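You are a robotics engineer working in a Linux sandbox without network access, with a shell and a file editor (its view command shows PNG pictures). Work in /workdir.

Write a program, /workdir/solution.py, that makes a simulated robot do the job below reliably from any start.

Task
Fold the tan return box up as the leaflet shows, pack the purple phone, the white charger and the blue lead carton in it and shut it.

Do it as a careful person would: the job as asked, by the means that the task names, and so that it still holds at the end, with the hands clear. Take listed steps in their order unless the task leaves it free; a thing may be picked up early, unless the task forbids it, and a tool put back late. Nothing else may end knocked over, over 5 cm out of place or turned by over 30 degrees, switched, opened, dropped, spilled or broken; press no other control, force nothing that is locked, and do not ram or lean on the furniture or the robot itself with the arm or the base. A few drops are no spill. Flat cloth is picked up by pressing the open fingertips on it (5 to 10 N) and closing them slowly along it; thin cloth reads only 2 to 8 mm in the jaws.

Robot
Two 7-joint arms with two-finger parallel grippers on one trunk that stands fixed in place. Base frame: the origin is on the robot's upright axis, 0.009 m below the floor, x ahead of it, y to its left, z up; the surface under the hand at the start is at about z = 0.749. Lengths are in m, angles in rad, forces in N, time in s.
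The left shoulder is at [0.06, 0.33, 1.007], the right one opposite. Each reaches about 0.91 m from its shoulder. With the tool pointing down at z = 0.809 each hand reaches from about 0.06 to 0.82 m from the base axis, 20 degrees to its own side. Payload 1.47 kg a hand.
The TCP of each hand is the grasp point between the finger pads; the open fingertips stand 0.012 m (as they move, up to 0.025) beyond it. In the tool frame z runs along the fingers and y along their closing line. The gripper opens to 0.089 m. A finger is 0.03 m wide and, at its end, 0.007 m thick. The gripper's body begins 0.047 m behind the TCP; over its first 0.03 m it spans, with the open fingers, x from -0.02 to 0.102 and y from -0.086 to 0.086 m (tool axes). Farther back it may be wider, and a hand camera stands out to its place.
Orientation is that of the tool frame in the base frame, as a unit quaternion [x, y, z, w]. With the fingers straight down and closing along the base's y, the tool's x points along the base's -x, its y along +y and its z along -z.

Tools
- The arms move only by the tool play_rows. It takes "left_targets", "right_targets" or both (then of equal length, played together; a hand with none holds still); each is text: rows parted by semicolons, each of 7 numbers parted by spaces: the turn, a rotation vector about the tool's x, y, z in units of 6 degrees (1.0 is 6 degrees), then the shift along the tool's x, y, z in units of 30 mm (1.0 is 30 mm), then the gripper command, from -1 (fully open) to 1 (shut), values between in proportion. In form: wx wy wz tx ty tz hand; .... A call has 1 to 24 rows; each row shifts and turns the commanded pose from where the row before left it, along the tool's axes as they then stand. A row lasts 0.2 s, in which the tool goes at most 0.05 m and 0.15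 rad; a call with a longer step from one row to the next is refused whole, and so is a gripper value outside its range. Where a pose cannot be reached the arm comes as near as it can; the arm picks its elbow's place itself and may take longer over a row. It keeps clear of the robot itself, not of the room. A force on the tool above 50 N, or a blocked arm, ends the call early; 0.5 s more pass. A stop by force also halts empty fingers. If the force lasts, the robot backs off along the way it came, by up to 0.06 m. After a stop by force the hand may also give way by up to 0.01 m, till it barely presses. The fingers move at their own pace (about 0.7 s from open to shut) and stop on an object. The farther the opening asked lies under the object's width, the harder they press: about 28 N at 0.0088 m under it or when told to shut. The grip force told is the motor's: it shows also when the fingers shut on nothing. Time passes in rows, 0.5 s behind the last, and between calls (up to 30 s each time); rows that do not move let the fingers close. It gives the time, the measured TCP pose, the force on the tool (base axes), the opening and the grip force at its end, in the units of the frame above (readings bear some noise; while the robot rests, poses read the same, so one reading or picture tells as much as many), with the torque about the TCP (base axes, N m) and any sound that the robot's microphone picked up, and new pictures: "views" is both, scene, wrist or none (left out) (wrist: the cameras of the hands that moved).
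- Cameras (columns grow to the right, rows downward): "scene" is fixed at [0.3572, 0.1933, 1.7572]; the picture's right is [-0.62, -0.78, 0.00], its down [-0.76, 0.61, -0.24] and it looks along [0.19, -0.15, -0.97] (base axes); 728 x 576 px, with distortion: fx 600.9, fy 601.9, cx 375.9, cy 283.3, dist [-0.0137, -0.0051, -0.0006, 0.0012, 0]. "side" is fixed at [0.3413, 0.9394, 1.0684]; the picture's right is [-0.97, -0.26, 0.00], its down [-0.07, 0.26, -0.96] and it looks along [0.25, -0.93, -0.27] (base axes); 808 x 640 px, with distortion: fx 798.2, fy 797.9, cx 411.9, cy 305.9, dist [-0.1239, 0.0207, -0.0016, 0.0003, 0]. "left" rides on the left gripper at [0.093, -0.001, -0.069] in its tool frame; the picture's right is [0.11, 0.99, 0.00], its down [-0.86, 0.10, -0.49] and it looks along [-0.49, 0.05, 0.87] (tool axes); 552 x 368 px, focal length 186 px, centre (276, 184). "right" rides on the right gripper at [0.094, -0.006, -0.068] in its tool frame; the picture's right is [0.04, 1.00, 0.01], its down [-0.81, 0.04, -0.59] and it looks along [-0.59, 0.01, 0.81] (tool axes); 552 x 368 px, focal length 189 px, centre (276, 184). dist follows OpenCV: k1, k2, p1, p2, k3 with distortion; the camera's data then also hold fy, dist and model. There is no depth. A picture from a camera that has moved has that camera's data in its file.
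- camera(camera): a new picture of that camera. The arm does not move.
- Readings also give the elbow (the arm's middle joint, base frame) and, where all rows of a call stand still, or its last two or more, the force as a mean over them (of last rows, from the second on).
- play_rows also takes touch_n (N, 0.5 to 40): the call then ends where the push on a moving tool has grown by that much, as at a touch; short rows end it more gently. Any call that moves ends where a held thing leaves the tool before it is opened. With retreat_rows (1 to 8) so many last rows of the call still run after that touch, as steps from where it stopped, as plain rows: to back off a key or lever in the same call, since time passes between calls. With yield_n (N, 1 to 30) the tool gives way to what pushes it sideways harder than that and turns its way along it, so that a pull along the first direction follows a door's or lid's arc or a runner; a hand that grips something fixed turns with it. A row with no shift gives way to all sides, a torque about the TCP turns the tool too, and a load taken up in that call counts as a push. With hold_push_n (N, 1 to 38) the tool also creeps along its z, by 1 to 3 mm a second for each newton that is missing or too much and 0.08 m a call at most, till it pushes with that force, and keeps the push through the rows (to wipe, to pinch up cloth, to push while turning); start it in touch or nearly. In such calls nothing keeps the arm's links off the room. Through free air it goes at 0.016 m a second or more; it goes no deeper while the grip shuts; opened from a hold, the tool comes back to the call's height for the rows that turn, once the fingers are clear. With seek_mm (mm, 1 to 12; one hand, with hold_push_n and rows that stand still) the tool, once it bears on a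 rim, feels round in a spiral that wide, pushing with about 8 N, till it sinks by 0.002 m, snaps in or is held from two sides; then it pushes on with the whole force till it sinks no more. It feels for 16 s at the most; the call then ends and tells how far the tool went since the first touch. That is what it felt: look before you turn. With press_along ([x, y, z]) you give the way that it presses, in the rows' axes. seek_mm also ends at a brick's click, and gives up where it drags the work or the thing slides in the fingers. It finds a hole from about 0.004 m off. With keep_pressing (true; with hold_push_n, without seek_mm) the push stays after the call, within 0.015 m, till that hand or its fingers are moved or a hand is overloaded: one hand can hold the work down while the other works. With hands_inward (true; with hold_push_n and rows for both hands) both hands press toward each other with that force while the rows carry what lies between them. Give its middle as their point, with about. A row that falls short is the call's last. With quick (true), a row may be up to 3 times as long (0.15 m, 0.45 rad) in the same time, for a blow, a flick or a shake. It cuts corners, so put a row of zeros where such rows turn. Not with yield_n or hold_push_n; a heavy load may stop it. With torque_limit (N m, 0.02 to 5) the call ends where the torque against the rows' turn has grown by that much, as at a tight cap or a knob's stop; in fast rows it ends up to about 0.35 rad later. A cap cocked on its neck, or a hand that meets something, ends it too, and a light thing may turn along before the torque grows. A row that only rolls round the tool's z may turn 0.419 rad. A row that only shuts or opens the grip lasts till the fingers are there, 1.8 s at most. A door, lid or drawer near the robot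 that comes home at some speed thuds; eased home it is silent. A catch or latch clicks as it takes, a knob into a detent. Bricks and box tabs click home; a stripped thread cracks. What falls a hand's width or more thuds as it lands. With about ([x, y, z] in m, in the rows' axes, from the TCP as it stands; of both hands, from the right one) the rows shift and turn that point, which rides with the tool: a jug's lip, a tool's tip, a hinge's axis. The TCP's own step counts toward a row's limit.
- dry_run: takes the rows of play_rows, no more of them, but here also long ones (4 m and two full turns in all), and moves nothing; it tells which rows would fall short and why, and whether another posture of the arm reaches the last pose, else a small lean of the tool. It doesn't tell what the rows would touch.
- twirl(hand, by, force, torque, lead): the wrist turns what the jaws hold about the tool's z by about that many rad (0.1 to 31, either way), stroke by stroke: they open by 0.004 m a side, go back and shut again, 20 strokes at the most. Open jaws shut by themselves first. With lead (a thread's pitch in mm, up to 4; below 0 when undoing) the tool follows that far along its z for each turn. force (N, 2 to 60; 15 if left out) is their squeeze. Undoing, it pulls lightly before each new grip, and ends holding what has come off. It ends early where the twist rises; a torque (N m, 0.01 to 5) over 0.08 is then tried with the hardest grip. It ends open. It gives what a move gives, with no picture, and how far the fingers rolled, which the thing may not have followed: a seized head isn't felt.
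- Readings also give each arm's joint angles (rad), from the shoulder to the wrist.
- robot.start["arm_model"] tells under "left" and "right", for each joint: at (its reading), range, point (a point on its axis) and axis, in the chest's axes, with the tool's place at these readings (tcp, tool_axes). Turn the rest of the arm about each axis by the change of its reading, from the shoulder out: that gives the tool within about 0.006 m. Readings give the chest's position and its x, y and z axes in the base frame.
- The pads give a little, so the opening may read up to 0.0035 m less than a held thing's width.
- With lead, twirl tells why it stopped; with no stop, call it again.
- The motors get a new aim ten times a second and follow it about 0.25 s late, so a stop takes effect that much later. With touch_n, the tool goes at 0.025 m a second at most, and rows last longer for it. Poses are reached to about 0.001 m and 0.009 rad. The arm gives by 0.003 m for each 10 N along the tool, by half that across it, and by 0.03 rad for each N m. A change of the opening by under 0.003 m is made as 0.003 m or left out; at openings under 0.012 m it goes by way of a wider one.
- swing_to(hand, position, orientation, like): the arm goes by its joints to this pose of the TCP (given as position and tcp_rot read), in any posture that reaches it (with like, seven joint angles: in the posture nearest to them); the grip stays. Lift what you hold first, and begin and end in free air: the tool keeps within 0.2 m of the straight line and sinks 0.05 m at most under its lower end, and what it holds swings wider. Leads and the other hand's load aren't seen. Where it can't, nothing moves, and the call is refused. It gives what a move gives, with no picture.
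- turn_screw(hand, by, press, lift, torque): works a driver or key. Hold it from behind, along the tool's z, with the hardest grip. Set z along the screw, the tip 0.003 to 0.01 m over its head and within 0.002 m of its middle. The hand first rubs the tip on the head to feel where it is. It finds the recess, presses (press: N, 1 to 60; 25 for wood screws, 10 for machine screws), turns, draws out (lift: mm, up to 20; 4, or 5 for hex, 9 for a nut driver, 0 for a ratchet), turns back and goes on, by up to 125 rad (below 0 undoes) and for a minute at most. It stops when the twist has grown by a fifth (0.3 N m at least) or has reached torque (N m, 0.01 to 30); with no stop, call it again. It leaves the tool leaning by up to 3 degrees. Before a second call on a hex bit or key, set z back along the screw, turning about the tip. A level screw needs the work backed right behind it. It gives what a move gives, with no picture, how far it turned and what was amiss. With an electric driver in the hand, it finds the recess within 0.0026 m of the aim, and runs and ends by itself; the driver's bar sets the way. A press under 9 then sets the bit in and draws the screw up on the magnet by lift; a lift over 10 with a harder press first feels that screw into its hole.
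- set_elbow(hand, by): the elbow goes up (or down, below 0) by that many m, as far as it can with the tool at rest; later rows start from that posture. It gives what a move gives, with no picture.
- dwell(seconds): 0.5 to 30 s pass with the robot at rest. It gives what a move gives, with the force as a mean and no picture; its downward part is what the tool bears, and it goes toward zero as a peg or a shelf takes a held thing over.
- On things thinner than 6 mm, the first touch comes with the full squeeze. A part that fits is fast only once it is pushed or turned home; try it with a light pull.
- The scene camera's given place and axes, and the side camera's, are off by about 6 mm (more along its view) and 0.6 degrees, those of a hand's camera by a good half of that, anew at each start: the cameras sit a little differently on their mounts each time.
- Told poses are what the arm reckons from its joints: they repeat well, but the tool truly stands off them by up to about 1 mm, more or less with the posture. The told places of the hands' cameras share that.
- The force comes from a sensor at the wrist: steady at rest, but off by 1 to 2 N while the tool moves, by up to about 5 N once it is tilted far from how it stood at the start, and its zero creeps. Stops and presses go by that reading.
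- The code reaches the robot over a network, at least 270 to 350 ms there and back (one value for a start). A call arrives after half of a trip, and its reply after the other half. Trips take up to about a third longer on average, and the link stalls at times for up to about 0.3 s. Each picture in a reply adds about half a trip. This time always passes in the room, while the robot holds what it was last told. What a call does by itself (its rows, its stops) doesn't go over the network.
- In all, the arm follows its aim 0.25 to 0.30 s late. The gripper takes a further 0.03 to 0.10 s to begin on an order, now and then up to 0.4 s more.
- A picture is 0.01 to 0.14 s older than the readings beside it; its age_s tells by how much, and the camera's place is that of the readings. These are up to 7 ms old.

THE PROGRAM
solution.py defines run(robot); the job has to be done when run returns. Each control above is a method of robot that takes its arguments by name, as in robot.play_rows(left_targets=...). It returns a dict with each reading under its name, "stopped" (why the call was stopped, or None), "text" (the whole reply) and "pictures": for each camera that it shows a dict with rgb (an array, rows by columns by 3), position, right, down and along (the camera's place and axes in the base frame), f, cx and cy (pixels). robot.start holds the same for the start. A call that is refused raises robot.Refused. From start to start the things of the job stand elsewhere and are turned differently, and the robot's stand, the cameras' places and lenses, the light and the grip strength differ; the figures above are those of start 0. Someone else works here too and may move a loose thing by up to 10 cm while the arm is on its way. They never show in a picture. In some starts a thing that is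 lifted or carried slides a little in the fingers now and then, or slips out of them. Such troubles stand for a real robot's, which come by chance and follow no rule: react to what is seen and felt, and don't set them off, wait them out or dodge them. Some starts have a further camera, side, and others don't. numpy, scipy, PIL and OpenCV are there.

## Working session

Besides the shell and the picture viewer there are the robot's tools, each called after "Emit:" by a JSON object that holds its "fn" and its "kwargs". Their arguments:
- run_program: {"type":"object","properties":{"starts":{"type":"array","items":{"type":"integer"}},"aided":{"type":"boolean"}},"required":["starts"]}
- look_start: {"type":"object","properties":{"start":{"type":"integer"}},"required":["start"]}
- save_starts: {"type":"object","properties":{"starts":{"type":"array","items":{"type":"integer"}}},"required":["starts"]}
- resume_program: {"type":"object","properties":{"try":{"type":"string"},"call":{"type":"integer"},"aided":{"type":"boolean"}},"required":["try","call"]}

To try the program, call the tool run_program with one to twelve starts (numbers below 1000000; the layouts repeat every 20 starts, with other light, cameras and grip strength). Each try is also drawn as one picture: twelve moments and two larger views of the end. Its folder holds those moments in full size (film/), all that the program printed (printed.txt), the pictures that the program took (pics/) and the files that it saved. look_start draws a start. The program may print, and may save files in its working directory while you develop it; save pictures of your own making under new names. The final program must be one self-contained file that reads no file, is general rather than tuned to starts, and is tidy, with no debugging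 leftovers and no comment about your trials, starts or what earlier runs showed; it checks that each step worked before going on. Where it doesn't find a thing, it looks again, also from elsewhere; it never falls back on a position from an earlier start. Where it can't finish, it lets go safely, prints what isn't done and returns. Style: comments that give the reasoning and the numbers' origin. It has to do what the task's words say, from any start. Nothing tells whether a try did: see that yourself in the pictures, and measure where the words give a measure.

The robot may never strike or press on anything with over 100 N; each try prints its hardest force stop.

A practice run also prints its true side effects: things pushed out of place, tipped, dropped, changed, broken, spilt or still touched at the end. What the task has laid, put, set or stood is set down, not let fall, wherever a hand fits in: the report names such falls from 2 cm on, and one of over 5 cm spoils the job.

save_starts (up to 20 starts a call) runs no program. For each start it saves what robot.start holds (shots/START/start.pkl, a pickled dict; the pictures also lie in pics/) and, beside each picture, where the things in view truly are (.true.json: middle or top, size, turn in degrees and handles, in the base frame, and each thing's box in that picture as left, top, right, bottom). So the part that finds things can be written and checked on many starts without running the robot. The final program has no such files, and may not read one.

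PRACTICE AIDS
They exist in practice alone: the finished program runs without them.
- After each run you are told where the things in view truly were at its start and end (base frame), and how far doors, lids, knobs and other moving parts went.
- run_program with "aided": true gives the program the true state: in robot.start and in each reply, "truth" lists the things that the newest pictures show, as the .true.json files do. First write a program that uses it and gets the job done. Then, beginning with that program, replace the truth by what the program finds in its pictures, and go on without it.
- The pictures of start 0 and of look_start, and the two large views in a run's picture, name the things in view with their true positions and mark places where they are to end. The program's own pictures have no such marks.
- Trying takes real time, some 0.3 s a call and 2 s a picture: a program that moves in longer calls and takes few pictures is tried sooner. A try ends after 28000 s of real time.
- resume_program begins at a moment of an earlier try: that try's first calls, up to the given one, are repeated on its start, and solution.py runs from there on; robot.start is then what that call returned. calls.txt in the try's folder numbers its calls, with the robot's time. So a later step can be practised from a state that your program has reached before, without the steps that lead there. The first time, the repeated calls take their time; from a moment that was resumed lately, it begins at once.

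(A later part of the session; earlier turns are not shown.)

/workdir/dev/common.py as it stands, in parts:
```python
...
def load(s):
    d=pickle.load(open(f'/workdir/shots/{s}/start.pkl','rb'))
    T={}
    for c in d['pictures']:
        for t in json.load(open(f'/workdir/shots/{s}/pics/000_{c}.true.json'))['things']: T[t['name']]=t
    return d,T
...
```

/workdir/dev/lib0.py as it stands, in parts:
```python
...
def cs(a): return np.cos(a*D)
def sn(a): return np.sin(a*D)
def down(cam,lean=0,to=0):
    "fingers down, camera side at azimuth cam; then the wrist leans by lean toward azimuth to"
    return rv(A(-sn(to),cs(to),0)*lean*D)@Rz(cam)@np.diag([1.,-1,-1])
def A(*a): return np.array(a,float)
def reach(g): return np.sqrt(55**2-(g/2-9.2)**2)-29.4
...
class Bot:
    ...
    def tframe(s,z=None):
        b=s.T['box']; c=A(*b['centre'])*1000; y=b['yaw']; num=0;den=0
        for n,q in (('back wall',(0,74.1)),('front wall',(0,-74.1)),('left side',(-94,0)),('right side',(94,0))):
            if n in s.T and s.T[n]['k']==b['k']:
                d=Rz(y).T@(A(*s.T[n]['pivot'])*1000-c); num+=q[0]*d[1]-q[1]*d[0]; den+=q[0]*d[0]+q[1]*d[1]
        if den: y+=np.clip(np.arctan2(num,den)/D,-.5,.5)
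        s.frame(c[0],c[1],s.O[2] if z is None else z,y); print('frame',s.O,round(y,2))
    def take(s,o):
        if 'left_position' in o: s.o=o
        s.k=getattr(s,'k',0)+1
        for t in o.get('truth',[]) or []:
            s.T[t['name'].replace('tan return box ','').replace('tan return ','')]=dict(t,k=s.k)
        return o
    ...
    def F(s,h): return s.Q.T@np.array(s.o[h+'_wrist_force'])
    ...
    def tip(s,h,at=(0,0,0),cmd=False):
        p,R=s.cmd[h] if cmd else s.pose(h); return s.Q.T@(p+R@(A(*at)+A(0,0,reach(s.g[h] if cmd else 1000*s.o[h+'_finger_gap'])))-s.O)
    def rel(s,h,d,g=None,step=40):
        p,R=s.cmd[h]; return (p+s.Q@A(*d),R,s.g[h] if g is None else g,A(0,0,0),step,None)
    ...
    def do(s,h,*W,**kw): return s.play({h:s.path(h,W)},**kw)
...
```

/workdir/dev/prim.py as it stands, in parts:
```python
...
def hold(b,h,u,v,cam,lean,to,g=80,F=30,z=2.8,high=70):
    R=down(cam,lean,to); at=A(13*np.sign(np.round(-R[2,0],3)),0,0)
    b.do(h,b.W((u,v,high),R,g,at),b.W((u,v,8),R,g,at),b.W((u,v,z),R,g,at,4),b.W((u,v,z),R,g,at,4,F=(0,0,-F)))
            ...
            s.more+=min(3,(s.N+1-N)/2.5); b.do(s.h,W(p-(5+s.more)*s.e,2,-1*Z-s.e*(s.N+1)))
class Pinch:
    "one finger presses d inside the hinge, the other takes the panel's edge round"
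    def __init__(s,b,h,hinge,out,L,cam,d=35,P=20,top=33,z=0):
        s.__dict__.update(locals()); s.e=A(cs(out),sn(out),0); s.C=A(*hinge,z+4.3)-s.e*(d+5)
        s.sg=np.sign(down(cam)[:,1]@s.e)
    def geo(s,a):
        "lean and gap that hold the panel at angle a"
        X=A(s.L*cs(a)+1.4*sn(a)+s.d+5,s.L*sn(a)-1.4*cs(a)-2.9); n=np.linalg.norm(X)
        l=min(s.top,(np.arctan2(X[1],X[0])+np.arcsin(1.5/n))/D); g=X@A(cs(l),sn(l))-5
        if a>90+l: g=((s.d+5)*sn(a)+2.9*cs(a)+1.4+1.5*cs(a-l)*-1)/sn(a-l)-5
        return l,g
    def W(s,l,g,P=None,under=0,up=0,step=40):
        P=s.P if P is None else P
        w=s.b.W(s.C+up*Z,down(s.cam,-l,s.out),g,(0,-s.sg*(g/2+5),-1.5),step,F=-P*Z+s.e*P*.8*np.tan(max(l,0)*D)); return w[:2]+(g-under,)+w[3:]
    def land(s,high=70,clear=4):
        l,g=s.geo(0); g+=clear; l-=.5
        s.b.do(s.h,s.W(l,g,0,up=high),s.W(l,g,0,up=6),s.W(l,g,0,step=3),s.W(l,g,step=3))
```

Emit:
{"fn": "resume_program", "kwargs": {"try": "003_start0", "call": 2, "aided": true}}

```text
start 0: the program ran to its end; ended at 83 s after 23 calls; force stops 0; side effects: return box is still touched; picture: runs/012_start0/film.png
truly, at the start (base frame, m): tan return box middle [0.558, 0.165, 0.751], turned 2.0 degrees; purple phone middle [0.631, -0.121, 0.784], turned 4.0 degrees; tan return box inside top [0.558, 0.166, 0.752], turned 2.0 degrees; white charger middle [0.559, -0.155, 0.766], turned 148.0 degrees; blue lead carton middle [0.484, -0.155, 0.765], turned 112.0 degrees; tan return box back wall middle [0.555, 0.258, 0.751], turned to -0.0 degrees (shut 90.0, open 0.0); tan return box right back ear middle [0.668, 0.26, 0.751], turned to 0.0 degrees (shut 90.0, open 0.0); tan return box lid middle [0.553, 0.346, 0.751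], turned to 0.0 degrees (shut 90.0, open 0.0); tan return box right lid wing middle [0.656, 0.351, 0.751], turned to 0.0 degrees (shut 90.0, open 0.0); tan return box right side middle [0.671, 0.168, 0.751], turned to 0.0 degrees (shut 90.0, open 0.0); tan return box left back ear middle [0.443, 0.254, 0.751], turned to 0.0 degrees (shut 90.0, open 0.0); red job board middle [0.564, -0.139, 0.762], turned -74.0 degrees; tan return box left lid wing middle [0.449, 0.345, 0.751], turned to 0.0 degrees (shut 90.0, open 0.0); tan return box lid flap middle [0.55, 0.429, 0.751], turned to 0.0 degrees (shut 90.0, open 0.0); tan return box left side middle [0.445, 0.161, 0.751], turned to 0.0 degrees (shut 90.0, open 0.0); tan return box front wall middle [0.561, 0.071, 0.751], turned to -0.0 degrees (shut 90.0, open 0.0)
truly, at the end (base frame, m): tan return box middle [0.546, 0.164, 0.751], turned 2.0 degrees; purple phone middle [0.631, -0.121, 0.784], turned 4.0 degrees; tan return box inside top [0.546, 0.166, 0.752], turned 2.0 degrees; white charger middle [0.559, -0.155, 0.766], turned 148.0 degrees; blue lead carton middle [0.484, -0.155, 0.765], turned 112.0 degrees; tan return box left side middle [0.433, 0.16, 0.751], turned to 0.0 degrees (shut 90.0, open 0.0); tan return box back wall middle [0.542, 0.258, 0.751], turned to 0.0 degrees (shut 90.0, open 0.0); tan return box left back ear middle [0.43, 0.252, 0.751], turned to 0.4 degrees (shut 90.0, open 0.0); tan return box front wall middle [0.55, 0.071, 0.751], turned to 0.0 degrees (shut 90.0, open 0.0); tan return box left front ear middle [0.438, 0.065, 0.751], turned to 0.1 degrees (shut 90.0, open 0.0); tan return box wall top middle [0.551, 0.049, 0.751], turned to -0.0 degrees (shut 90.0, open 0.0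); tan return box inner wall middle [0.552, 0.027, 0.751], turned to -0.0 degrees (shut 90.0, open 0.0); tan return box right side middle [0.659, 0.169, 0.751], turned to 0.0 degrees (shut 90.0, open 0.0); tan return box lid middle [0.538, 0.346, 0.751], turned to -0.0 degrees (shut 90.0, open 0.0); tan return box left lid wing middle [0.435, 0.344, 0.751], turned to 0.0 degrees (shut 90.0, open 0.0); tan return box right back ear middle [0.655, 0.262, 0.751], turned to 0.1 degrees (shut 90.0, open 0.0)
truly, parts that move: tan return box back wall turns from 90 (shut) to 0 (open) degrees: -0 at the start, -0 to -0 on the way, 0 at the end; tan return box right back ear turns from 90 (shut) to 0 (open) degrees: 0 at the start, 0 to 0.1 on the way, 0.1 at the end; tan return box lid turns from 90 (shut) to 0 (open) degrees: 0 at the start, 0 to 0 on the way, -0 at the end; tan return box right lid wing turns from 90 (shut) to 0 (open) degrees: 0 at the start, 0 to 0 on the way, 0 at the end; tan return box right side turns from 90 (shut) to 0 (open) degrees: 0 at the start, 0 to 0 on the way, 0 at the end; tan return box left back ear turns from 90 (shut) to 0 (open) degrees: 0 at the start, 0 to 0.4 on the way, 0.4 at the end; tan return box left lid wing turns from 90 (shut) to 0 (open) degrees: 0 at the start, 0 to 0 on the way, 0 at the end; tan return box lid flap turns from 90 (shut) to 0 (open) degrees: 0 at the start, 0 to 0 on the way, 0 at the end
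60. ] grip 9.9 LS 0.0 [0. 0. 2.] 2.0
   stopped: stopped in row 7 (left hand): the held thing left the tool; the commanded pose is now the measured one
[4] 36 [-95.7   1.4   6.6] F [-0.6  0.   1.8] gap 69.3 Tq [-20.8 -29.4  10. ] grip 0.0 LS 0.0 [-16.    0.4   2. ] 1.0
   22 3 74
   30 7 73
   38 10 71
   46 14 69
   54 18 67
   62 20 64
[5] 62 [-93.9   2.1   6.6] F [0.  0.  2.2] gap 62.7 Tq [-20.3  -9.5   0. ] grip 0.5 LS 0.0 [-20.    0.5   2. ] 1.0
   38 4 70
   46 7 68
   54 10 65
   62 13 62
   70 16 59
   78 19 56
   86 20 51
   94 20 46
[6] 94 [-85.9   2.7   3.5] F [-1.2  0.4  1.6] gap 45.9 Tq [ -0.3 -10.    0. ] grip 0.2 LS 0.0 [-19.    1.5   2. ] 1.0
[7] 134 [-75.2   1.6   3.3] F [-0.5 -0.1  2.1] gap 28.4 Tq [-28.6  50.8 -10. ] grip 0.1 LS 0.0 [-15.    0.4   2. ] 2.0
[9]    free [-89.2   1.4  11.9] F [ 0.9 -0.8  2.9] gap 64.7 Tq [-31.3 -49.2 -10. ] grip 0.5 LS 0.0 [-12.    0.3   2. ] 2.0
[10]    again [-74.6   2.2   3.5] F [-0.4  0.   3.1] gap 28.1 Tq [ -1.1 -40.  -20. ] grip 0.2 LS 0.0 [-15.    0.4   2. ] 2.0
[10] dwell [-74.8   2.3   3.5] F [-0.4  0.   2.6] gap 28.1 Tq [-29.7  10.8  10. ] grip 0.1 LS 0.0 [-15.    0.4   2. ] 2.0
[11]    free [-88.7   1.5  11.7] F [1.  0.1 2.9] gap 65.3 Tq [-12.2 -79.7  10. ] grip 0.6 LS 0.0 [-10.    0.3   2. ] 2.0
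[12]    again [-75.5   2.1   3.4] F [-0.6 -0.1  1.8] gap 28.4 Tq [-27.8  80.8 -10. ] grip 0.0 LS 0.0 [-15.    0.4   2. ] 2.0
[13] 142 26 [-73.2   2.1   2.9] F [-0.3 -0.1  2.3] gap 26.1 Tq [-19.2  30.5 -10. ] grip 0.0 LS 0.0 [-15.    0.4   2. ] 2.0
[14]    free [-87.8   1.2  11.7] F [1.8 0.7 3.5] gap 64.7 Tq [-32.2 -79.2  20. ] grip 0.7 LS 0.0 [-10.    0.3   2. ] 2.0
[15]    again [-74.9   1.9   3.4] F [-0.3  0.3  2.1] gap 28.4 Tq [-38.6  51.1   0. ] grip 0.1 LS 0.0 [-12.    0.3   2. ] 2.0
[16] 150 23 [-71.8   2.1   1.8] F [-1.  -0.3  1.9] gap 22.4 Tq [-18.9  40.5 -20. ] grip 0.1 LS 0.0 [-12.    0.3   2. ] 2.0
[17]    free [-87.6   1.6  12.4] F [1.5 0.2 3.3] gap 64.4 Tq [-11.1 -39.7  10. ] grip 1.5 LS 0.0 [-8.   0.2  2. ] 2.0
[18]    again [-74.    2.1   3.6] F [-0.5  0.   1.5] gap 28.4 Tq [-48.4  61.3   0. ] grip 0.0 LS 0.0 [-13.    0.4   2. ] 2.0
[19] 158 19 [-69.5   2.2   1.5] F [-0.5  0.   2. ] gap 18.5 Tq [-58.6  51.6  10. ] grip 0.0 LS 0.0 [-13.    0.4   2. ] 2.0
[20]    free [-88.4   1.6  11.7] F [0.4 0.1 2.4] gap 64.7 Tq [-9.5 20.3 20. ] grip 0.1 LS 0.0 [-9.  -0.8  2. ] 2.0
[21]    again [-73.8   1.7   3.7] F [-0.5 -0.2  1.6] gap 28.4 Tq [-18.1  70.5   0. ] grip 0.0 LS 0.0 [-12.   -0.7   2. ] 2.0
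```

```bash
cd /workdir && ./p | head -5; python3 - <<'E'
import pickle,numpy as np
from scipy.spatial.transform import Rotation as R
for r in ('011','012'):
    L=pickle.load(open(f'runs/{r}_start0/log.pkl','rb'))
    for o,c,_,_ in L[:8]:
        M=R.from_quat(o['left_tcp_rot']).as_matrix(); C=c['left'][1]
        print(r,o['time_s'],np.round(np.array(o['left_position'])*1000,1),np.round(c['left'][0],1),'lean',np.round(np.degrees(M[:2,2]),2),np.round(np.degrees(C[:2,2]),2),o['left_wrist_force'],o['left_wrist_torque'],o['left_finger_gap'],o['left_gripper_force'])
E
./v - 'film/' 4 1.5 200 200 480 440
```

```text
runs/012_start0/
frame [558. 165. 749.] 1.55
[3] land [-93.6   0.3   0.9] F [ 1.2  1.9 18.9] gap 84.2 Tq [ 48.4 -61.3 -60. ] grip 9.9 LS 0.0 [0. 0. 2.] 2.0
   stopped: stopped in row 7 (left hand): the held thing left the tool; the commanded pose is now the measured one
[4] 36 [-95.7   1.4   6.6] F [-0.6  0.   1.8] gap 69.3 Tq [-20.8 -29.4  10. ] grip 0.0 LS 0.0 [-16.    0.4   2. ] 1.0
011 18.2 [463.  162.5 765. ] [455.6 162.7 753.5] lean [ 0.73 -0.07] [-0.27 -0.27] [0.5, 3.2, 24.7] [0.08, 0.12, -0.05] 0.0818 12.8
011 19.5 [461.5 162.2 767.7] [456.4 164.7 758. ] lean [1.3  0.02] [0.04 0.21] [-2.0, 0.0, 20.9] [-0.01, -0.17, 0.08] 0.0752 12.4
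011 20.5 [462.6 162.2 768.9] [457.2 164.7 760.2] lean [-0.97 -0.01] [-2.86  0.13] [-0.8, -0.1, 16.3] [0.09, -0.63, 0.07] 0.0752 12.7
011 21.6 [463.5 162.  770.2] [458.1 164.7 762.1] lean [-3.32  0.03] [-5.24  0.06] [-0.3, 0.1, 16.3] [-0.06, -0.7, 0.02] 0.0756 12.2
011 23.3 [464.2 162.3 772.4] [459.2 164.7 764. ] lean [-5.26 -0.16] [-7.6  -0.01] [-1.2, -1.4, 15.5] [0.02, -0.76, 0.08] 0.0739 13.2
011 24.4 [465.2 162.4 774. ] [460.4 164.7 765.9] lean [-7.68 -0.18] [-9.95 -0.07] [0.0, -0.4, 14.6] [0.0, -0.78, 0.02] 0.0736 11.6
011 25.9 [468.1 162.5 777.3] [463.3 164.8 769.5] lean [-12.64  -0.23] [-14.58  -0.2 ] [-0.3, -0.4, 14.9] [-0.04, -0.63, -0.02] 0.0719 10.5
011 27.0 [472.2 163.8 777.2] [467.1 164.8 772.8] lean [-17.92  -0.23] [-19.08  -0.32] [3.7, -1.1, 7.1] [-0.02, -0.2, -0.04] 0.0673 2.1
012 18.0 [464.2 162.8 764.6] [458.  162.7 755.2] lean [ 0.89 -0.07] [ 0.17 -0.2 ] [1.1, 1.9, 18.9] [0.05, -0.06, -0.06] 0.0842 9.9
012 20.8 [467.6 163.9 774.2] [467.6 163.9 774.2] lean [-15.57  -0.23] [-15.57  -0.23] [-0.6, 0.0, 1.8] [-0.02, -0.03, 0.01] 0.0693 0.0
012 24.2 [471.9 164.7 775. ] [471.7 164.2 775.4] lean [-21.47  -0.44] [-21.46  -0.35] [0.0, 0.0, 2.2] [-0.02, -0.01, 0.0] 0.0627 0.5
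012 27.7 [481.  165.4 774.6] [481.5 164.5 775.5] lean [-21.55  -0.17] [-21.14  -0.34] [-1.2, 0.4, 1.6] [0.0, -0.01, 0.0] 0.0459 0.2
012 29.6 [491.9 164.7 776. ] [492.  164.3 776. ] lean [-20.63  -0.32] [-20.55  -0.38] [-0.5, -0.1, 2.1] [-0.03, 0.05, -0.01] 0.0284 0.1
012 33.3 [476.2 164.2 780. ] [475.6 163.5 779.5] lean [-20.63  -0.64] [-20.52  -0.43] [0.9, -0.8, 2.9] [-0.03, -0.05, -0.01] 0.0647 0.5
012 35.7 [492.5 165.4 776.2] [492.  164.4 776. ] lean [-20.7   -0.59] [-20.55  -0.38] [-0.4, 0.0, 3.1] [0.0, -0.04, -0.02] 0.0281 0.2
012 59.8 [476.5 164.2 779.7] [475.6 163.5 779.5] lean [-20.32  -0.36] [-20.52  -0.43] [1.0, 0.1, 2.9] [-0.01, -0.08, 0.01] 0.0653 0.6
12 (900, 1680, 3)
```

```bash
cd /workdir && python3 - <<'E'
s=open('dev/prim.py').read()
s=s[:s.index('class Pinch')]
s+='''
class Pinch:
    "one finger presses d inside the hinge, the other takes the panel's edge round"
    def __init__(s,b,h,hinge,out,L,cam,d=35,P=18,top=20,z=0,name=None):
        s.__dict__.update(locals()); s.e=A(cs(out),sn(out),0); s.C=A(*hinge,z+4.3)-s.e*(d+5)
        s.sg=np.sign(down(cam)[:,1]@s.e)
    def up(s,a,l):
        "how far up the pad the edge is, and the gap"
        X=A(s.L*cs(a)+1.4*sn(a)+s.d+5,s.L*sn(a)-1.4*cs(a)-2.9); g=X@A(cs(l),sn(l))-5
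        if a>90+l: g=((s.d+5)*sn(a)+2.9*cs(a)+1.4-1.5*cs(a-l))/sn(a-l)-5
        return X@A(-sn(l),cs(l))+1.5,g
    def geo(s,a,k=0):
        ls=np.arange(-6,s.top+.01,.05); l=ls[np.argmin([abs(s.up(a,l)[0]-k) for l in ls])] if a<90 else s.top
        return l,s.up(a,l)[1]
    def W(s,l,g,P=None,under=0,up=0,step=40,side=0):
        P=s.P if P is None else P
        w=s.b.W(s.C+up*Z,down(s.cam,-l,s.out),g,(0,-s.sg*(g/2+5),-1.5),step,F=-P*Z+s.e*side); return w[:2]+(g-under,)+w[3:]
    def grip(s,g): return s.b.rel(s.h,(0,0,0),g)
    def land(s,high=70,clear=4,bias=.3):
        l,g=s.geo(0); g+=clear; l-=bias; b=s.b
        w=s.W(l,g,0,step=3); mid=w[0]+w[1]@(A(0,0,reach(g))-w[3]); spread=s.P*(g/2-9.2)/(reach(g)+29.4)/6
        b.do(s.h,s.W(l,g,0,up=high),s.W(l,g,0,up=6),w,(mid,w[1],g,A(0,0,reach(g)),3,-s.P*Z))
    def st(s,t):
        b=s.b;h=s.h;T=b.T; ax=np.cross(Z,s.e)
        print(f'[{b.n}] {t}',b.tip(h),'F',b.F(h),'gap %.1f/%.1f'%(1000*b.o[h+'_finger_gap'],b.g[h]),'Tq %.2f'%(-ax@b.Q.T@A(*b.o[h+'_wrist_torque'])),'grip',b.o[h+'_gripper_force'],s.name,T[s.name]['now'] if s.name in T and T[s.name]['k']==b.k else '?',b.Q.T@(A(*T['box']['centre'])*1000-b.O),T['box']['yaw'])
'''
open('dev/prim.py','w').write(s)
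E
cat > dev/e2.py <<'E'
def run(robot):
    b=Bot(robot); W=b.W; h='left'
    for name,hinge,out,L,cam,d,un in (('left side',(-94,0),180,38,270,35,6),('right side',(94,0),0,38,270,15,6),('left lid wing',(-89.5,190),180,29.5,270,35,6),('right lid wing',(89.5,190),0,29.5,270,25,9),('lid flap',(0,249.9),90,29.7,360,35,4)):
        b.cam('side'); b.tframe(749)
        f=Pinch(b,h,hinge,out,L,cam,d=d,name=name); f.land(); f.st('land')
        l0,g0=f.geo(0)
        b.do(h,f.grip(g0-un)); f.st('shut')
        b.do(h,*[f.W(*f.geo(a),under=f.geo(a)[1]-g0+un) for a in (2,6,12)]); f.st('12')
        b.do(h,*[f.W(*f.geo(a),under=f.geo(a)[1]-g0+un+3.5) for a in (20,28,36)]); f.st('36')
        b.do(h,f.W(8,g0,under=un),f.W(4,g0+8,0),f.W(0,g0+8,0,up=100)); f.st('off')
E
cat dev/lib0.py dev/prim.py dev/e2.py > solution.py
```

```text
(no output)
```

Emit:
{"fn": "resume_program", "kwargs": {"try": "003_start0", "call": 2, "aided": true}}

```text
start 0: the program ran to its end; ended at 72 s after 31 calls; force stops 0; side effects: none; picture: runs/013_start0/film.png
truly, at the start (base frame, m): tan return box middle [0.558, 0.165, 0.751], turned 2.0 degrees; purple phone middle [0.631, -0.121, 0.784], turned 4.0 degrees; tan return box inside top [0.558, 0.166, 0.752], turned 2.0 degrees; white charger middle [0.559, -0.155, 0.766], turned 148.0 degrees; blue lead carton middle [0.484, -0.155, 0.765], turned 112.0 degrees; tan return box back wall middle [0.555, 0.258, 0.751], turned to -0.0 degrees (shut 90.0, open 0.0); tan return box right back ear middle [0.668, 0.26, 0.751], turned to 0.0 degrees (shut 90.0, open 0.0); tan return box lid middle [0.553, 0.346, 0.751], turned to 0.0 degrees (shut 90.0, open 0.0); tan return box right lid wing middle [0.656,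 0.351, 0.751], turned to 0.0 degrees (shut 90.0, open 0.0); tan return box right side middle [0.671, 0.168, 0.751], turned to 0.0 degrees (shut 90.0, open 0.0); tan return box left back ear middle [0.443, 0.254, 0.751], turned to 0.0 degrees (shut 90.0, open 0.0); red job board middle [0.564, -0.139, 0.762], turned -74.0 degrees; tan return box left lid wing middle [0.449, 0.345, 0.751], turned to 0.0 degrees (shut 90.0, open 0.0); tan return box lid flap middle [0.55, 0.429, 0.751], turned to 0.0 degrees (shut 90.0, open 0.0); tan return box left side middle [0.445, 0.161, 0.751], turned to 0.0 degrees (shut 90.0, open 0.0); tan return box front wall middle [0.561, 0.071, 0.751], turned to -0.0 degrees (shut 90.0, open 0.0)
truly, at the end (base frame, m): tan return box middle [0.557, 0.172, 0.751], turned 0.0 degrees; purple phone middle [0.631, -0.121, 0.784], turned 4.0 degrees; tan return box inside top [0.557, 0.174, 0.752], turned 0.0 degrees; white charger middle [0.559, -0.155, 0.766], turned 148.0 degrees; blue lead carton middle [0.484, -0.155, 0.765], turned 112.0 degrees; tan return box lid flap middle [0.555, 0.437, 0.753], turned to 9.3 degrees (shut 90.0, open 0.0); tan return box lid middle [0.555, 0.353, 0.751], turned to 0.0 degrees (shut 90.0, open 0.0); tan return box right lid wing middle [0.659, 0.356, 0.753], turned to 8.3 degrees (shut 90.0, open 0.0); tan return box left lid wing middle [0.452, 0.355, 0.754], turned to 12.8 degrees (shut 90.0, open 0.0); tan return box back wall middle [0.556, 0.265, 0.751], turned to -0.0 degrees (shut 90.0, open 0.0); tan return box right back ear middle [0.669, 0.265, 0.751], turned to 0.1 degrees (shut 90.0, open 0.0); tan return box left back ear middle [0.443, 0.264, 0.754], turned to 0.0 degrees (shut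 90.0, open 0.0); red job board middle [0.564, -0.139, 0.762], turned -74.0 degrees; tan return box inner wall middle [0.558, 0.034, 0.751], turned to -0.0 degrees (shut 90.0, open 0.0); tan return box wall top middle [0.558, 0.056, 0.751], turned to 0.0 degrees (shut 90.0, open 0.0); tan return box left front ear middle [0.445, 0.077, 0.754], turned to 0.0 degrees (shut 90.0, open 0.0)
truly, parts that move: tan return box back wall turns from 90 (shut) to 0 (open) degrees: -0 at the start, -0.1 to -0 on the way, -0 at the end; tan return box right back ear turns from 90 (shut) to 0 (open) degrees: 0 at the start, 0 to 0.1 on the way, 0.1 at the end; tan return box lid turns from 90 (shut) to 0 (open) degrees: 0 at the start, 0 to 0.1 on the way, 0 at the end; tan return box right lid wing turns from 90 (shut) to 0 (open) degrees: 0 at the start, 0 to 31 on the way, 8.3 at the end; tan return box right side turns from 90 (shut) to 0 (open) degrees: 0 at the start, 0 to 9.4 on the way, 2.2 at the end; tan return box left back ear turns from 90 (shut) to 0 (open) degrees: 0 at the start, 0 to 0 on the way, 0 at the end; tan return box left lid wing turns from 90 (shut) to 0 (open) degrees: 0 at the start, 0 to 34.3 on the way, 12.8 at the end; tan return box lid flap turns from 90 (shut) to 0 (open) degrees: 0 at the start, 0 to 31.9 on the way, 9.3 at the end
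ame [548. 165. 749.] 1.2
[9] land [108.4   0.4   1.4] F [ 2.5 -1.1 11.1] gap 58.4/57.1 Tq 0.22 grip 2.7 right side 0.0 [0. 0. 2.] 1.0
[10] shut [108.    0.3   1.4] F [ 0.4 -0.3 14.3] gap 49.2/47.1 Tq 0.05 grip 5.9 right side -0.0 [ 1. -0.  2.] 1.0
[11] 12 [106.9   0.6   4.6] F [ 4.  -0.5 15. ] gap 51.2/47.1 Tq -0.46 grip 10.6 right side 9.4 [ 1. -0.  2.] 1.0
   stopped: stopped in row 3 (left hand): the held thing left the tool; the commanded pose is now the measured one
[12] 36 [98.8  0.9  2.3] F [ 0.7 -0.1  2. ] gap 44.6/43.6 Tq -0.00 grip 0.1 right side 2.1 [5.  0.9 2. ] 1.0
[13] off [109.7   0.5 102.4] F [ 0.1 -0.1 -0.3] gap 61.1/61.1 Tq 0.00 grip 0.1 right side 2.2 [10.  -0.2  2. ] 1.0
frame [558. 165. 749.] 1.5
[15] land [-87.8 189.9   0.5] F [-4.4 -0.8 32.3] gap 74.2/68.6 Tq 0.59 grip 15.2 left lid wing 0.0 [0. 0. 2.] 1.0
[16] shut [-87.5 190.1   1. ] F [-8.2 -0.3 41.8] gap 65.7/58.6 Tq 0.28 grip 20.1 left lid wing 0.0 [-1.  0.  2.] 1.0
[17] 12 [-87.6 190.    4. ] F [-5.1  1.  22.7] gap 64.4/58.6 Tq -0.82 grip 16.6 left lid wing 10.6 [-1.  0.  2.] 1.0
[18] 36 [-86.4 189.9  10. ] F [-2.5  1.  19. ] gap 58.7/55.1 Tq -0.52 grip 13.4 left lid wing 34.3 [-1.  0.  2.] 1.0
[19] off [-90.2 190.2 101.3] F [ 0.3 -0.2 -0.1] gap 72.3/72.6 Tq 0.05 grip 0.0 left lid wing 12.8 [-2.   0.1  2. ] 2.0
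frame [556. 165. 749.] 1.5
[21] land [ 95.6 189.3   1.2] F [ 2.2  0.1 14.2] gap 60.1/58.6 Tq 0.16 grip 3.9 right lid wing 0.0 [0. 0. 2.] 1.0
[22] shut [ 96.5 189.4   1.4] F [ 2.6  0.2 17.2] gap 48.8/45.6 Tq 0.13 grip 8.6 right lid wing 0.1 [ 2.  -0.1  2. ] 1.0
[23] 12 [ 95.9 189.2   4.1] F [ 6.5 -0.4 17.9] gap 49.2/45.6 Tq -0.51 grip 12.0 right lid wing 10.3 [ 1. -0.  2.] 1.0
[24] 36 [ 94.2 189.4   9.7] F [ 6.9  0.5 16. ] gap 45.2/42.1 Tq -0.23 grip 11.2 right lid wing 31.0 [ 1. -0.  2.] 1.0
[25] off [ 96.3 190.3 101.9] F [ 0.3 -0.2 -0.3] gap 62.7/62.6 Tq -0.03 grip 0.1 right lid wing 8.3 [3.1 3.9 2. ] 0.0
frame [559. 169. 749.] 0.37
[27] land [  1.  250.2   0.6] F [-4.5  0.7 23.8] gap 72.9/68.8 Tq -0.11 grip 10.3 lid flap 0.1 [0. 0. 2.] 0.0
[28] shut [  1.2 250.    1.2] F [-5.6 -0.5 29.4] gap 65.3/60.8 Tq 0.09 grip 12.3 lid flap 0.0 [1. 2. 2.] 0.0
[29] 12 [  1.4 248.9   3.4] F [-0.2  3.8 18.2] gap 65.7/60.8 Tq -0.72 grip 13.7 lid flap 8.7 [1. 2. 2.] 0.0
[30] 36 [  1.4 247.7   9.4] F [ 1.3  3.5 18.3] gap 60.7/57.3 Tq -0.50 grip 13.0 lid flap 31.9 [1. 2. 2.] 0.0
[31] off [  0.5 250.9 101.3] F [ 0.2  0.1 -0.3] gap 72.3/72.8 Tq -0.01 grip 0.0 lid flap 9.3 [-2.  3.  2.] 0.0
```

```bash
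cd /workdir && ./p | head -14
```

```text
runs/013_start0/
frame [558. 165. 749.] 1.55
[3] land [-96.3   0.6   0.9] F [-2.1  3.8 21.9] gap 81.5/77.1 Tq 0.26 grip 11.1 left side 0.0 [0. 0. 2.] 2.0
[4] shut [-95.9   0.2   1.2] F [-4.5  5.1 30.9] gap 73.3/67.1 Tq 0.29 grip 16.7 left side 0.0 [-1. -1.  2.] 2.0
[5] 12 [-95.4   0.3   4.9] F [-1.1  0.1 16.4] gap 72.3/67.1 Tq -0.76 grip 14.3 left side 10.8 [-1. -1.  2.] 2.0
[6] 36 [-94.3   0.6   9.6] F [ 2.9 -2.1  8.9] gap 64.4/63.6 Tq -0.29 grip 1.6 left side 12.9 [-2.   0.1  2. ] 2.0
[7] off [-98.8  -0.3 102.4] F [-0.2  0.  -0.4] gap 81.2/81.1 Tq -0.00 grip 0.2 left side 9.0 [-10.    0.3   2. ] 1.0
frame [548. 165. 749.] 1.2
[9] land [108.4   0.4   1.4] F [ 2.5 -1.1 11.1] gap 58.4/57.1 Tq 0.22 grip 2.7 right side 0.0 [0. 0. 2.] 1.0
[10] shut [108.    0.3   1.4] F [ 0.4 -0.3 14.3] gap 49.2/47.1 Tq 0.05 grip 5.9 right side -0.0 [ 1. -0.  2.] 1.0
[11] 12 [106.9   0.6   4.6] F [ 4.  -0.5 15. ] gap 51.2/47.1 Tq -0.46 grip 10.6 right side 9.4 [ 1. -0.  2.] 1.0
   stopped: stopped in row 3 (left hand): the held thing left the tool; the commanded pose is now the measured one
[12] 36 [98.8  0.9  2.3] F [ 0.7 -0.1  2. ] gap 44.6/43.6 Tq -0.00 grip 0.1 right side 2.1 [5.  0.9 2. ] 1.0
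[13] off [109.7   0.5 102.4] F [ 0.1 -0.1 -0.3] gap 61.1/61.1 Tq 0.00 grip 0.1 right side 2.2 [10.  -0.2  2. ] 1.0
```

```bash
cd /workdir && tail -3 runs/013_start0/calls.txt | cut -c1-150; cat >> dev/prim.py <<'E'
class Arc:
    "the inner pad of one finger takes a raised edge round"
    def __init__(s,b,h,hinge,out,L,cam,T=4.5,N=6,g=70,lean=8,name=None):
        s.__dict__.update(locals()); s.e=A(cs(out),sn(out),0); s.hinge=A(*hinge,1.4)
        s.at=A(0,g/2*np.sign(down(cam)[:,1]@s.e),0)
    st=Pinch.st
    def P(s,a,step=8,T=None,N=None):
        rad=s.e*cs(a)+Z*sn(a); tan=-s.e*sn(a)+Z*cs(a); R=down(s.cam,np.interp(a,[50,110],[s.lean,0]),s.out)
        N=np.interp(a,[25,55],[s.N,0]) if N is None else N; T=s.T if T is None else T
        k=np.interp(a,[40,80],[s.k,8])
        p=s.hinge+s.L*rad-1.4*tan+k*(R[:,2] if a<85 else -rad)
        return s.b.W(p,R,s.g,s.at,step,F=-N*rad+T*tan)
    def approach(s,a0,high=70):
        b=s.b; p=s.hinge*A(1,1,0)+s.e*(s.L+6); R=down(s.cam,s.lean,s.out); W=lambda p,st,F=None:b.W(p,R,s.g,s.at,st,F); s.k=min(8,s.L*sn(a0)-1)
        return [W(p+high*Z,40),W(p+8*Z,40),W(p+1*Z,4),s.P(a0,3,T=0)]
E
cat > dev/e2.py <<'E'
def run(robot):
    b=Bot(robot); b.cam('side'); b.tframe(749); W=b.W
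    hold(b,'right',0,-50,-90,30,-90); b.st('hold')
    f=Arc(b,'left',(-94,35),180,38,90,name='left side'); b.do('left',*f.approach(9)); f.st('edge')
    b.do('left',*[f.P(a) for a in range(15,46,10)]); f.st('45')
    b.do('left',*[f.P(a) for a in range(55,136,10)]); f.st('135'); b.cam('side')
    def rel():
        b.do('left',*[f.P(a,T=0) for a in range(130,59,-10)]); f.st('   free')
        b.do('left',*[f.P(a) for a in range(75,136,10)])
    rel()
    b.take(robot.dwell(seconds=30)); f.st('dwell'); rel()
    for T in (10,20,30):
        b.do('left',f.P(140,3,T=T)); f.st(f'T{T}'); rel()
    b.do('left',*[f.P(a,T=0) for a in range(130,59,-10)]); f.st('   free')
E
cat dev/lib0.py dev/prim.py dev/e2.py > solution.py
```

```text
31 67.7 s play_rows
32 69.8 s play_rows
33 71.7 s play_rows
```

Emit:
{"fn": "resume_program", "kwargs": {"try": "013_start0", "call": 33, "aided": true}}

```text
start 0: the program ran to its end; ended at 151 s after 21 calls; force stops 0; side effects: return box is still touched; picture: runs/014_start0/film.png
truly, at the start (base frame, m): tan return box middle [0.558, 0.165, 0.751], turned 2.0 degrees; purple phone middle [0.631, -0.121, 0.784], turned 4.0 degrees; tan return box inside top [0.558, 0.166, 0.752], turned 2.0 degrees; white charger middle [0.559, -0.155, 0.766], turned 148.0 degrees; blue lead carton middle [0.484, -0.155, 0.765], turned 112.0 degrees; tan return box back wall middle [0.555, 0.258, 0.751], turned to -0.0 degrees (shut 90.0, open 0.0); tan return box right back ear middle [0.668, 0.26, 0.751], turned to 0.0 degrees (shut 90.0, open 0.0); tan return box lid middle [0.553, 0.346, 0.751], turned to 0.0 degrees (shut 90.0, open 0.0); tan return box right lid wing middle [0.656, 0.351, 0.751], turned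 to 0.0 degrees (shut 90.0, open 0.0); tan return box right side middle [0.671, 0.168, 0.751], turned to 0.0 degrees (shut 90.0, open 0.0); tan return box left back ear middle [0.443, 0.254, 0.751], turned to 0.0 degrees (shut 90.0, open 0.0); red job board middle [0.564, -0.139, 0.762], turned -74.0 degrees; tan return box left lid wing middle [0.449, 0.345, 0.751], turned to 0.0 degrees (shut 90.0, open 0.0); tan return box lid flap middle [0.55, 0.429, 0.751], turned to 0.0 degrees (shut 90.0, open 0.0); tan return box left side middle [0.445, 0.161, 0.751], turned to 0.0 degrees (shut 90.0, open 0.0); tan return box front wall middle [0.561, 0.071, 0.751], turned to -0.0 degrees (shut 90.0, open 0.0)
truly, at the end (base frame, m): tan return box middle [0.558, 0.173, 0.751], turned 0.0 degrees; purple phone middle [0.631, -0.121, 0.784], turned 4.0 degrees; tan return box inside top [0.558, 0.174, 0.752], turned 0.0 degrees; white charger middle [0.559, -0.155, 0.766], turned 148.0 degrees; blue lead carton middle [0.484, -0.155, 0.765], turned 112.0 degrees; tan return box left side middle [0.462, 0.173, 0.77], turned to 83.8 degrees (shut 90.0, open 0.0); tan return box front wall middle [0.558, 0.079, 0.751], turned to 0.0 degrees (shut 90.0, open 0.0); tan return box left back ear middle [0.459, 0.265, 0.769], turned to -9.3 degrees (shut 90.0, open 0.0); tan return box wall top middle [0.558, 0.057, 0.751], turned to -0.0 degrees (shut 90.0, open 0.0); tan return box inner wall middle [0.558, 0.035, 0.751], turned to -0.0 degrees (shut 90.0, open 0.0); tan return box back wall middle [0.558, 0.266, 0.751], turned to 0.0 degrees (shut 90.0, open 0.0); tan return box left front ear middle [0.458, 0.079, 0.769], turned to -9.4 degrees (shut 90.0, open 0.0); tan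 return box right side middle [0.671, 0.172, 0.751], turned to 2.2 degrees (shut 90.0, open 0.0); tan return box right front ear middle [0.671, 0.078, 0.751], turned to 0.0 degrees (shut 90.0, open 0.0); tan return box left lid wing middle [0.455, 0.357, 0.754], turned to 12.8 degrees (shut 90.0, open 0.0); tan return box lid middle [0.558, 0.354, 0.751], turned to -0.0 degrees (shut 90.0, open 0.0)
truly, parts that move: tan return box back wall turns from 90 (shut) to 0 (open) degrees: -0 at the start, -0.1 to -0 on the way, 0 at the end; tan return box right back ear turns from 90 (shut) to 0 (open) degrees: 0 at the start, 0 to 0.1 on the way, 0.1 at the end; tan return box lid turns from 90 (shut) to 0 (open) degrees: 0 at the start, 0 to 0.1 on the way, -0 at the end; tan return box right lid wing turns from 90 (shut) to 0 (open) degrees: 0 at the start, 0 to 31 on the way, 8.3 at the end; tan return box right side turns from 90 (shut) to 0 (open) degrees: 0 at the start, 0 to 9.4 on the way, 2.2 at the end; tan return box left back ear turns from 90 (shut) to 0 (open) degrees: 0 at the start, -23.7 to 0 on the way, -9.3 at the end; tan return box left lid wing turns from 90 (shut) to 0 (open) degrees: 0 at the start, 0 to 34.3 on the way, 12.8 at the end; tan return box lid flap turns from 90 (shut) to 0 (open) degrees: 0 at the start, 0 to 31.9 on the way, 9.3 at the end
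frame [557. 172. 749.] 0.5
[2] hold t=76.7 l:[  3.  247.9 101.4] F[ 0.4  0.2 -0.4] g72.3 r:[  1.5 -38.1   9.5] F[-1.5 -1.7 23.5] g84.2 LS=9 LF=9 RLW=8 RS=2 | box [0. 0. 2.] 0.0 0 
[3] edge [-95.5  35.3   6.1] F [-3.2  0.3  0.2] gap 70.3/70.0 Tq 0.10 grip 1.8 left side 9.3 [0. 0. 2.] 0.0
[4] 45 [-86.8  35.9  26. ] F [-3.1  0.6 -3.6] gap 70.0/70.0 Tq -0.02 grip 1.0 left side 41.9 [0. 0. 2.] 0.0
[5] 135 [-37.6  35.3  25. ] F [-1.1  0.3  4.6] gap 70.3/70.0 Tq 0.24 grip 2.0 left side 130.8 [ 1. -0.  2.] 0.0
[7]    free [-79.   36.   30.8] F [ 0.2  0.4 -0.3] gap 69.6/70.0 Tq 0.03 grip 0.1 left side 68.5 [ 1. -0.  2.] 0.0
[8] dwell [-37.6  35.6  23.8] F [-0.7  0.3  4. ] gap 70.0/70.0 Tq 0.19 grip 1.7 left side 132.7 [ 1. -0.  2.] 0.0
[9]    free [-79.2  35.9  30.2] F [ 0.5 -0.1  0. ] gap 69.6/70.0 Tq 0.08 grip 0.0 left side 78.9 [ 1. -0.  2.] 0.0
[11] T10 [-35.3  36.2  22.3] F [-3.3 -0.7  7. ] gap 70.9/70.0 Tq 0.40 grip 4.4 left side 136.6 [ 1. -0.  2.] 0.0
[12]    free [-78.9  36.5  30.8] F [ 0.4 -0.2 -0.1] gap 69.6/70.0 Tq 0.07 grip 0.0 left side 79.9 [ 1. -0.  2.] 0.0
[14] T20 [-33.9  36.3  21.1] F [-6.  -0.8 10.3] gap 71.6/70.0 Tq 0.54 grip 6.0 left side 140.1 [ 1. -0.  2.] 0.0
[15]    free [-79.1  36.3  30.6] F [ 0.4 -0.  -0.1] gap 69.6/70.0 Tq 0.08 grip 0.0 left side 81.4 [1. 1. 2.] 0.0
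[17] T30 [-31.9  36.4  18.9] F [-8.  -1.  11.9] gap 72.3/70.0 Tq 0.64 grip 7.4 left side 145.1 [1. 1. 2.] 0.0
[18]    free [-79.1  36.8  30.2] F [ 0.3 -0.1 -0.3] gap 69.6/70.0 Tq 0.05 grip 0.0 left side 83.8 [1. 1. 2.] 0.0
[20]    free [-79.4  36.8  30.4] F [ 0.2 -0.3 -0.2] gap 69.6/70.0 Tq 0.04 grip 0.1 left side 83.8 [1. 1. 2.] 0.0
```

```bash
cd /workdir
cat > dev/e2.py <<'E'
def run(robot):
    b=Bot(robot); b.cam('side'); b.tframe(749); W=b.W
    b.do('left',W((-90,215,100),down(90),70))
    hold(b,'right',-10,122,-110,35,-110); b.st('hold')
    f=Arc(b,'left',(-89.5,205),180,29.5,90,name='left lid wing'); b.do('left',*f.approach(12)); f.st('edge')
    b.do('left',*[f.P(a) for a in range(15,46,10)]); f.st('45')
    b.do('left',*[f.P(a) for a in range(55,136,10)]); f.st('135')
    def rel(A):
        b.do('left',*[f.P(a,T=0) for a in range(A-5,59,-10)]); f.st('   free')
    def to(A):
        b.do('left',*[f.P(a) for a in range(75,A+1,10)]); f.st(f'{A}')
    rel(135)
    for t in (3,6,12,30):
        to(135); b.take(robot.dwell(seconds=t)); rel(135)
    for a in (155,175):
        to(a); rel(a)
    to(175); b.cam('side'); b.take(robot.dwell(seconds=10)); rel(175)
    b.take(robot.dwell(seconds=30)); f.st('later'); b.cam('side')
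E
cat dev/lib0.py dev/prim.py dev/e2.py > solution.py
```

```text
(no output)
```

Emit:
{"fn": "resume_program", "kwargs": {"try": "013_start0", "call": 33, "aided": true}}

```text
start 0: the program ran to its end; ended at 226 s after 29 calls; force stops 0; side effects: return box back is still touched; return box lid is still touched; picture: runs/015_start0/film.png
truly, at the start (base frame, m): tan return box middle [0.558, 0.165, 0.751], turned 2.0 degrees; purple phone middle [0.631, -0.121, 0.784], turned 4.0 degrees; tan return box inside top [0.558, 0.166, 0.752], turned 2.0 degrees; white charger middle [0.559, -0.155, 0.766], turned 148.0 degrees; blue lead carton middle [0.484, -0.155, 0.765], turned 112.0 degrees; tan return box back wall middle [0.555, 0.258, 0.751], turned to -0.0 degrees (shut 90.0, open 0.0); tan return box right back ear middle [0.668, 0.26, 0.751], turned to 0.0 degrees (shut 90.0, open 0.0); tan return box lid middle [0.553, 0.346, 0.751], turned to 0.0 degrees (shut 90.0, open 0.0); tan return box right lid wing middle [0.656, 0.351, 0.751], turned to 0.0 degrees (shut 90.0, open 0.0); tan return box right side middle [0.671, 0.168, 0.751], turned to 0.0 degrees (shut 90.0, open 0.0); tan return box left back ear middle [0.443, 0.254, 0.751], turned to 0.0 degrees (shut 90.0, open 0.0); red job board middle [0.564, -0.139, 0.762], turned -74.0 degrees; tan return box left lid wing middle [0.449, 0.345, 0.751], turned to 0.0 degrees (shut 90.0, open 0.0); tan return box lid flap middle [0.55, 0.429, 0.751], turned to 0.0 degrees (shut 90.0, open 0.0); tan return box left side middle [0.445, 0.161, 0.751], turned to 0.0 degrees (shut 90.0, open 0.0); tan return box front wall middle [0.561, 0.071, 0.751], turned to -0.0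 degrees (shut 90.0, open 0.0)
truly, at the end (base frame, m): tan return box middle [0.556, 0.173, 0.751], turned 0.0 degrees; purple phone middle [0.631, -0.121, 0.784], turned 4.0 degrees; white charger middle [0.559, -0.155, 0.766], turned 148.0 degrees; blue lead carton middle [0.484, -0.155, 0.765], turned 112.0 degrees; tan return box left lid wing middle [0.47, 0.356, 0.764], turned to 103.3 degrees (shut 90.0, open 0.0); tan return box back wall middle [0.556, 0.266, 0.751], turned to -0.0 degrees (shut 90.0, open 0.0); tan return box lid middle [0.556, 0.354, 0.751], turned to 0.0 degrees (shut 90.0, open 0.0); tan return box lid flap middle [0.556, 0.437, 0.753], turned to 9.3 degrees (shut 90.0, open 0.0); tan return box left back ear middle [0.444, 0.265, 0.754], turned to 0.0 degrees (shut 90.0, open 0.0); tan return box right back ear middle [0.669, 0.265, 0.751], turned to 0.1 degrees (shut 90.0, open 0.0); tan return box right lid wing middle [0.66, 0.356, 0.753], turned to 8.4 degrees (shut 90.0, open 0.0); tan return box left side middle [0.443, 0.173, 0.754], turned to 9.1 degrees (shut 90.0, open 0.0); tan return box right side middle [0.669, 0.173, 0.751], turned to 2.3 degrees (shut 90.0, open 0.0); tan return box front wall middle [0.556, 0.079, 0.751], turned to 0.0 degrees (shut 90.0, open 0.0); tan return box wall top middle [0.556, 0.057, 0.751], turned to -0.0 degrees (shut 90.0, open 0.0); tan return box left front ear middle [0.444, 0.078, 0.754], turned to 0.0 degrees (shut 90.0, open 0.0)
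truly, parts that move: tan return box back wall turns from 90 (shut) to 0 (open) degrees: -0 at the start, -0.1 to -0 on the way, -0 at the end; tan return box right back ear turns from 90 (shut) to 0 (open) degrees: 0 at the start, 0 to 0.1 on the way, 0.1 at the end; tan return box lid turns from 90 (shut) to 0 (open) degrees: 0 at the start, 0 to 1.3 on the way, 0 at the end; tan return box right lid wing turns from 90 (shut) to 0 (open) degrees: 0 at the start, 0 to 8.4 on the way, 8.4 at the end; tan return box right side turns from 90 (shut) to 0 (open) degrees: 0 at the start, 0 to 2.3 on the way, 2.3 at the end; tan return box left back ear turns from 90 (shut) to 0 (open) degrees: 0 at the start, 0 to 0 on the way, 0 at the end; tan return box left lid wing turns from 90 (shut) to 0 (open) degrees: 0 at the start, 0 to 172 on the way, 103.3 at the end; tan return box lid flap turns from 90 (shut) to 0 (open) degrees: 0 at the start, 0 to 9.3 on the way, 9.3 at the end
2.   10.7] F[ 0.1 -1.8 18.9] g83.2 LLW=13 LS=9 LF=9 RLW=8 RS=2 | box [0. 0. 2.] 0.0 0 
[4] edge [-82.8 205.7   5.7] F [-3.3  0.6  0.3] gap 70.3/70.0 Tq 0.09 grip 2.0 left lid wing 12.5 [0. 0. 2.] 0.0
[5] 45 [-76.9 206.1  19.9] F [-5.6  0.8 -3.4] gap 70.3/70.0 Tq 0.03 grip 2.6 left lid wing 37.6 [-1.  0.  2.] 0.0
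[6] 135 [-39.1 206.4  19.2] F [-1.5  0.4  5.5] gap 70.3/70.0 Tq 0.32 grip 2.5 left lid wing 128.0 [-1.  1.  2.] 0.0
[7]    free [-70.3 206.5  23.7] F [ 0.4  0.1 -0.1] gap 69.6/70.0 Tq 0.07 grip 0.0 left lid wing 65.6 [-1.  1.  2.] 0.0
[8] 135 [-39.  206.6  18.5] F [-2.4  0.1  4.2] gap 70.3/70.0 Tq 0.24 grip 2.3 left lid wing 129.3 [-1.  1.  2.] 0.0
[9]    free [-70.6 206.8  23.6] F [ 0.2  0.3 -0.3] gap 69.6/70.0 Tq 0.04 grip 0.0 left lid wing 75.1 [-1.  1.  2.] 0.0
[10] 135 [-39.1 206.6  18.8] F [-1.4 -0.2  4.9] gap 70.3/70.0 Tq 0.24 grip 2.4 left lid wing 128.8 [-1.  1.  2.] 0.0
   off left [-1.5  2.2 -0.1]
[11]    free [-71.5 207.2  23.5] F [ 0.7  0.2 -0.1] gap 69.6/70.0 Tq 0.11 grip 0.0 left lid wing 75.9 [-1.  1.  2.] 0.0
[12] 135 [-39.5 207.4  18.1] F [-2.1 -0.8  4. ] gap 70.3/70.0 Tq 0.21 grip 2.3 left lid wing 129.6 [-1.  1.  2.] 0.0
   off left [-2.1  1.9 -0.5]
[13]    free [-72.  207.1  23.1] F [ 0.4 -0.1 -0.2] gap 69.6/70.0 Tq 0.06 grip 0.0 left lid wing 76.9 [-1.  1.  2.] 0.0
[14] 135 [-39.6 207.9  18.5] F [-1.4  0.7  4.3] gap 70.3/70.0 Tq 0.26 grip 2.6 left lid wing 128.8 [-1.  1.  2.] 0.0
   off left [-1.5  2.7 -0.4]
[15]    free [-71.5 207.9  23.2] F [ 0.6 -0.  -0.2] gap 69.6/70.0 Tq 0.09 grip 0.0 left lid wing 76.9 [-1.  1.  2.] 0.0
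[16] 155 [-35.8 207.4  12. ] F [-0.8 -1.   4.6] gap 70.3/70.0 Tq 0.22 grip 1.0 left lid wing 150.0 [-1.  1.  2.] 0.0
   off left [-1.3  3.3 -0.6]
[17]    free [-71.2 208.4  23. ] F [ 0.3  0.1 -0.4] gap 69.6/70.0 Tq 0.06 grip 0.0 left lid wing 81.7 [-1.  1.  2.] 0.0
[18] 175 [-34.7 208.    4.3] F [-0.5 -0.2  4.7] gap 70.3/70.0 Tq 0.28 grip 2.6 left lid wing 171.6 [-1.  1.  2.] 0.0
   off left [-2.   3.9 -0.6]
[19]    free [-72.  209.1  23. ] F [ 0.4  0.4 -0.3] gap 69.6/70.0 Tq 0.06 grip 0.1 left lid wing 90.2 [-1.  1.  2.] 0.0
[20] 175 [-35.2 208.3   3.8] F [-1.2 -0.2  5.7] gap 70.3/70.0 Tq 0.26 grip 2.0 left lid wing 172.0 [-1.  1.  2.] 0.0
   off left [-2.1  3.5 -0.7]
[22]    free [-72.  208.7  22.9] F [ 0.1  0.3 -0.2] gap 69.6/70.0 Tq 0.01 grip 0.0 left lid wing 103.3 [-1.  1.  2.] 0.0
[22] later [-71.8 208.7  22.9] F [ 0.1  0.1 -0.1] gap 69.6/70.0 Tq 0.02 grip 0.1 left lid wing 103.3 [-1.  1.  2.] 0.0
```

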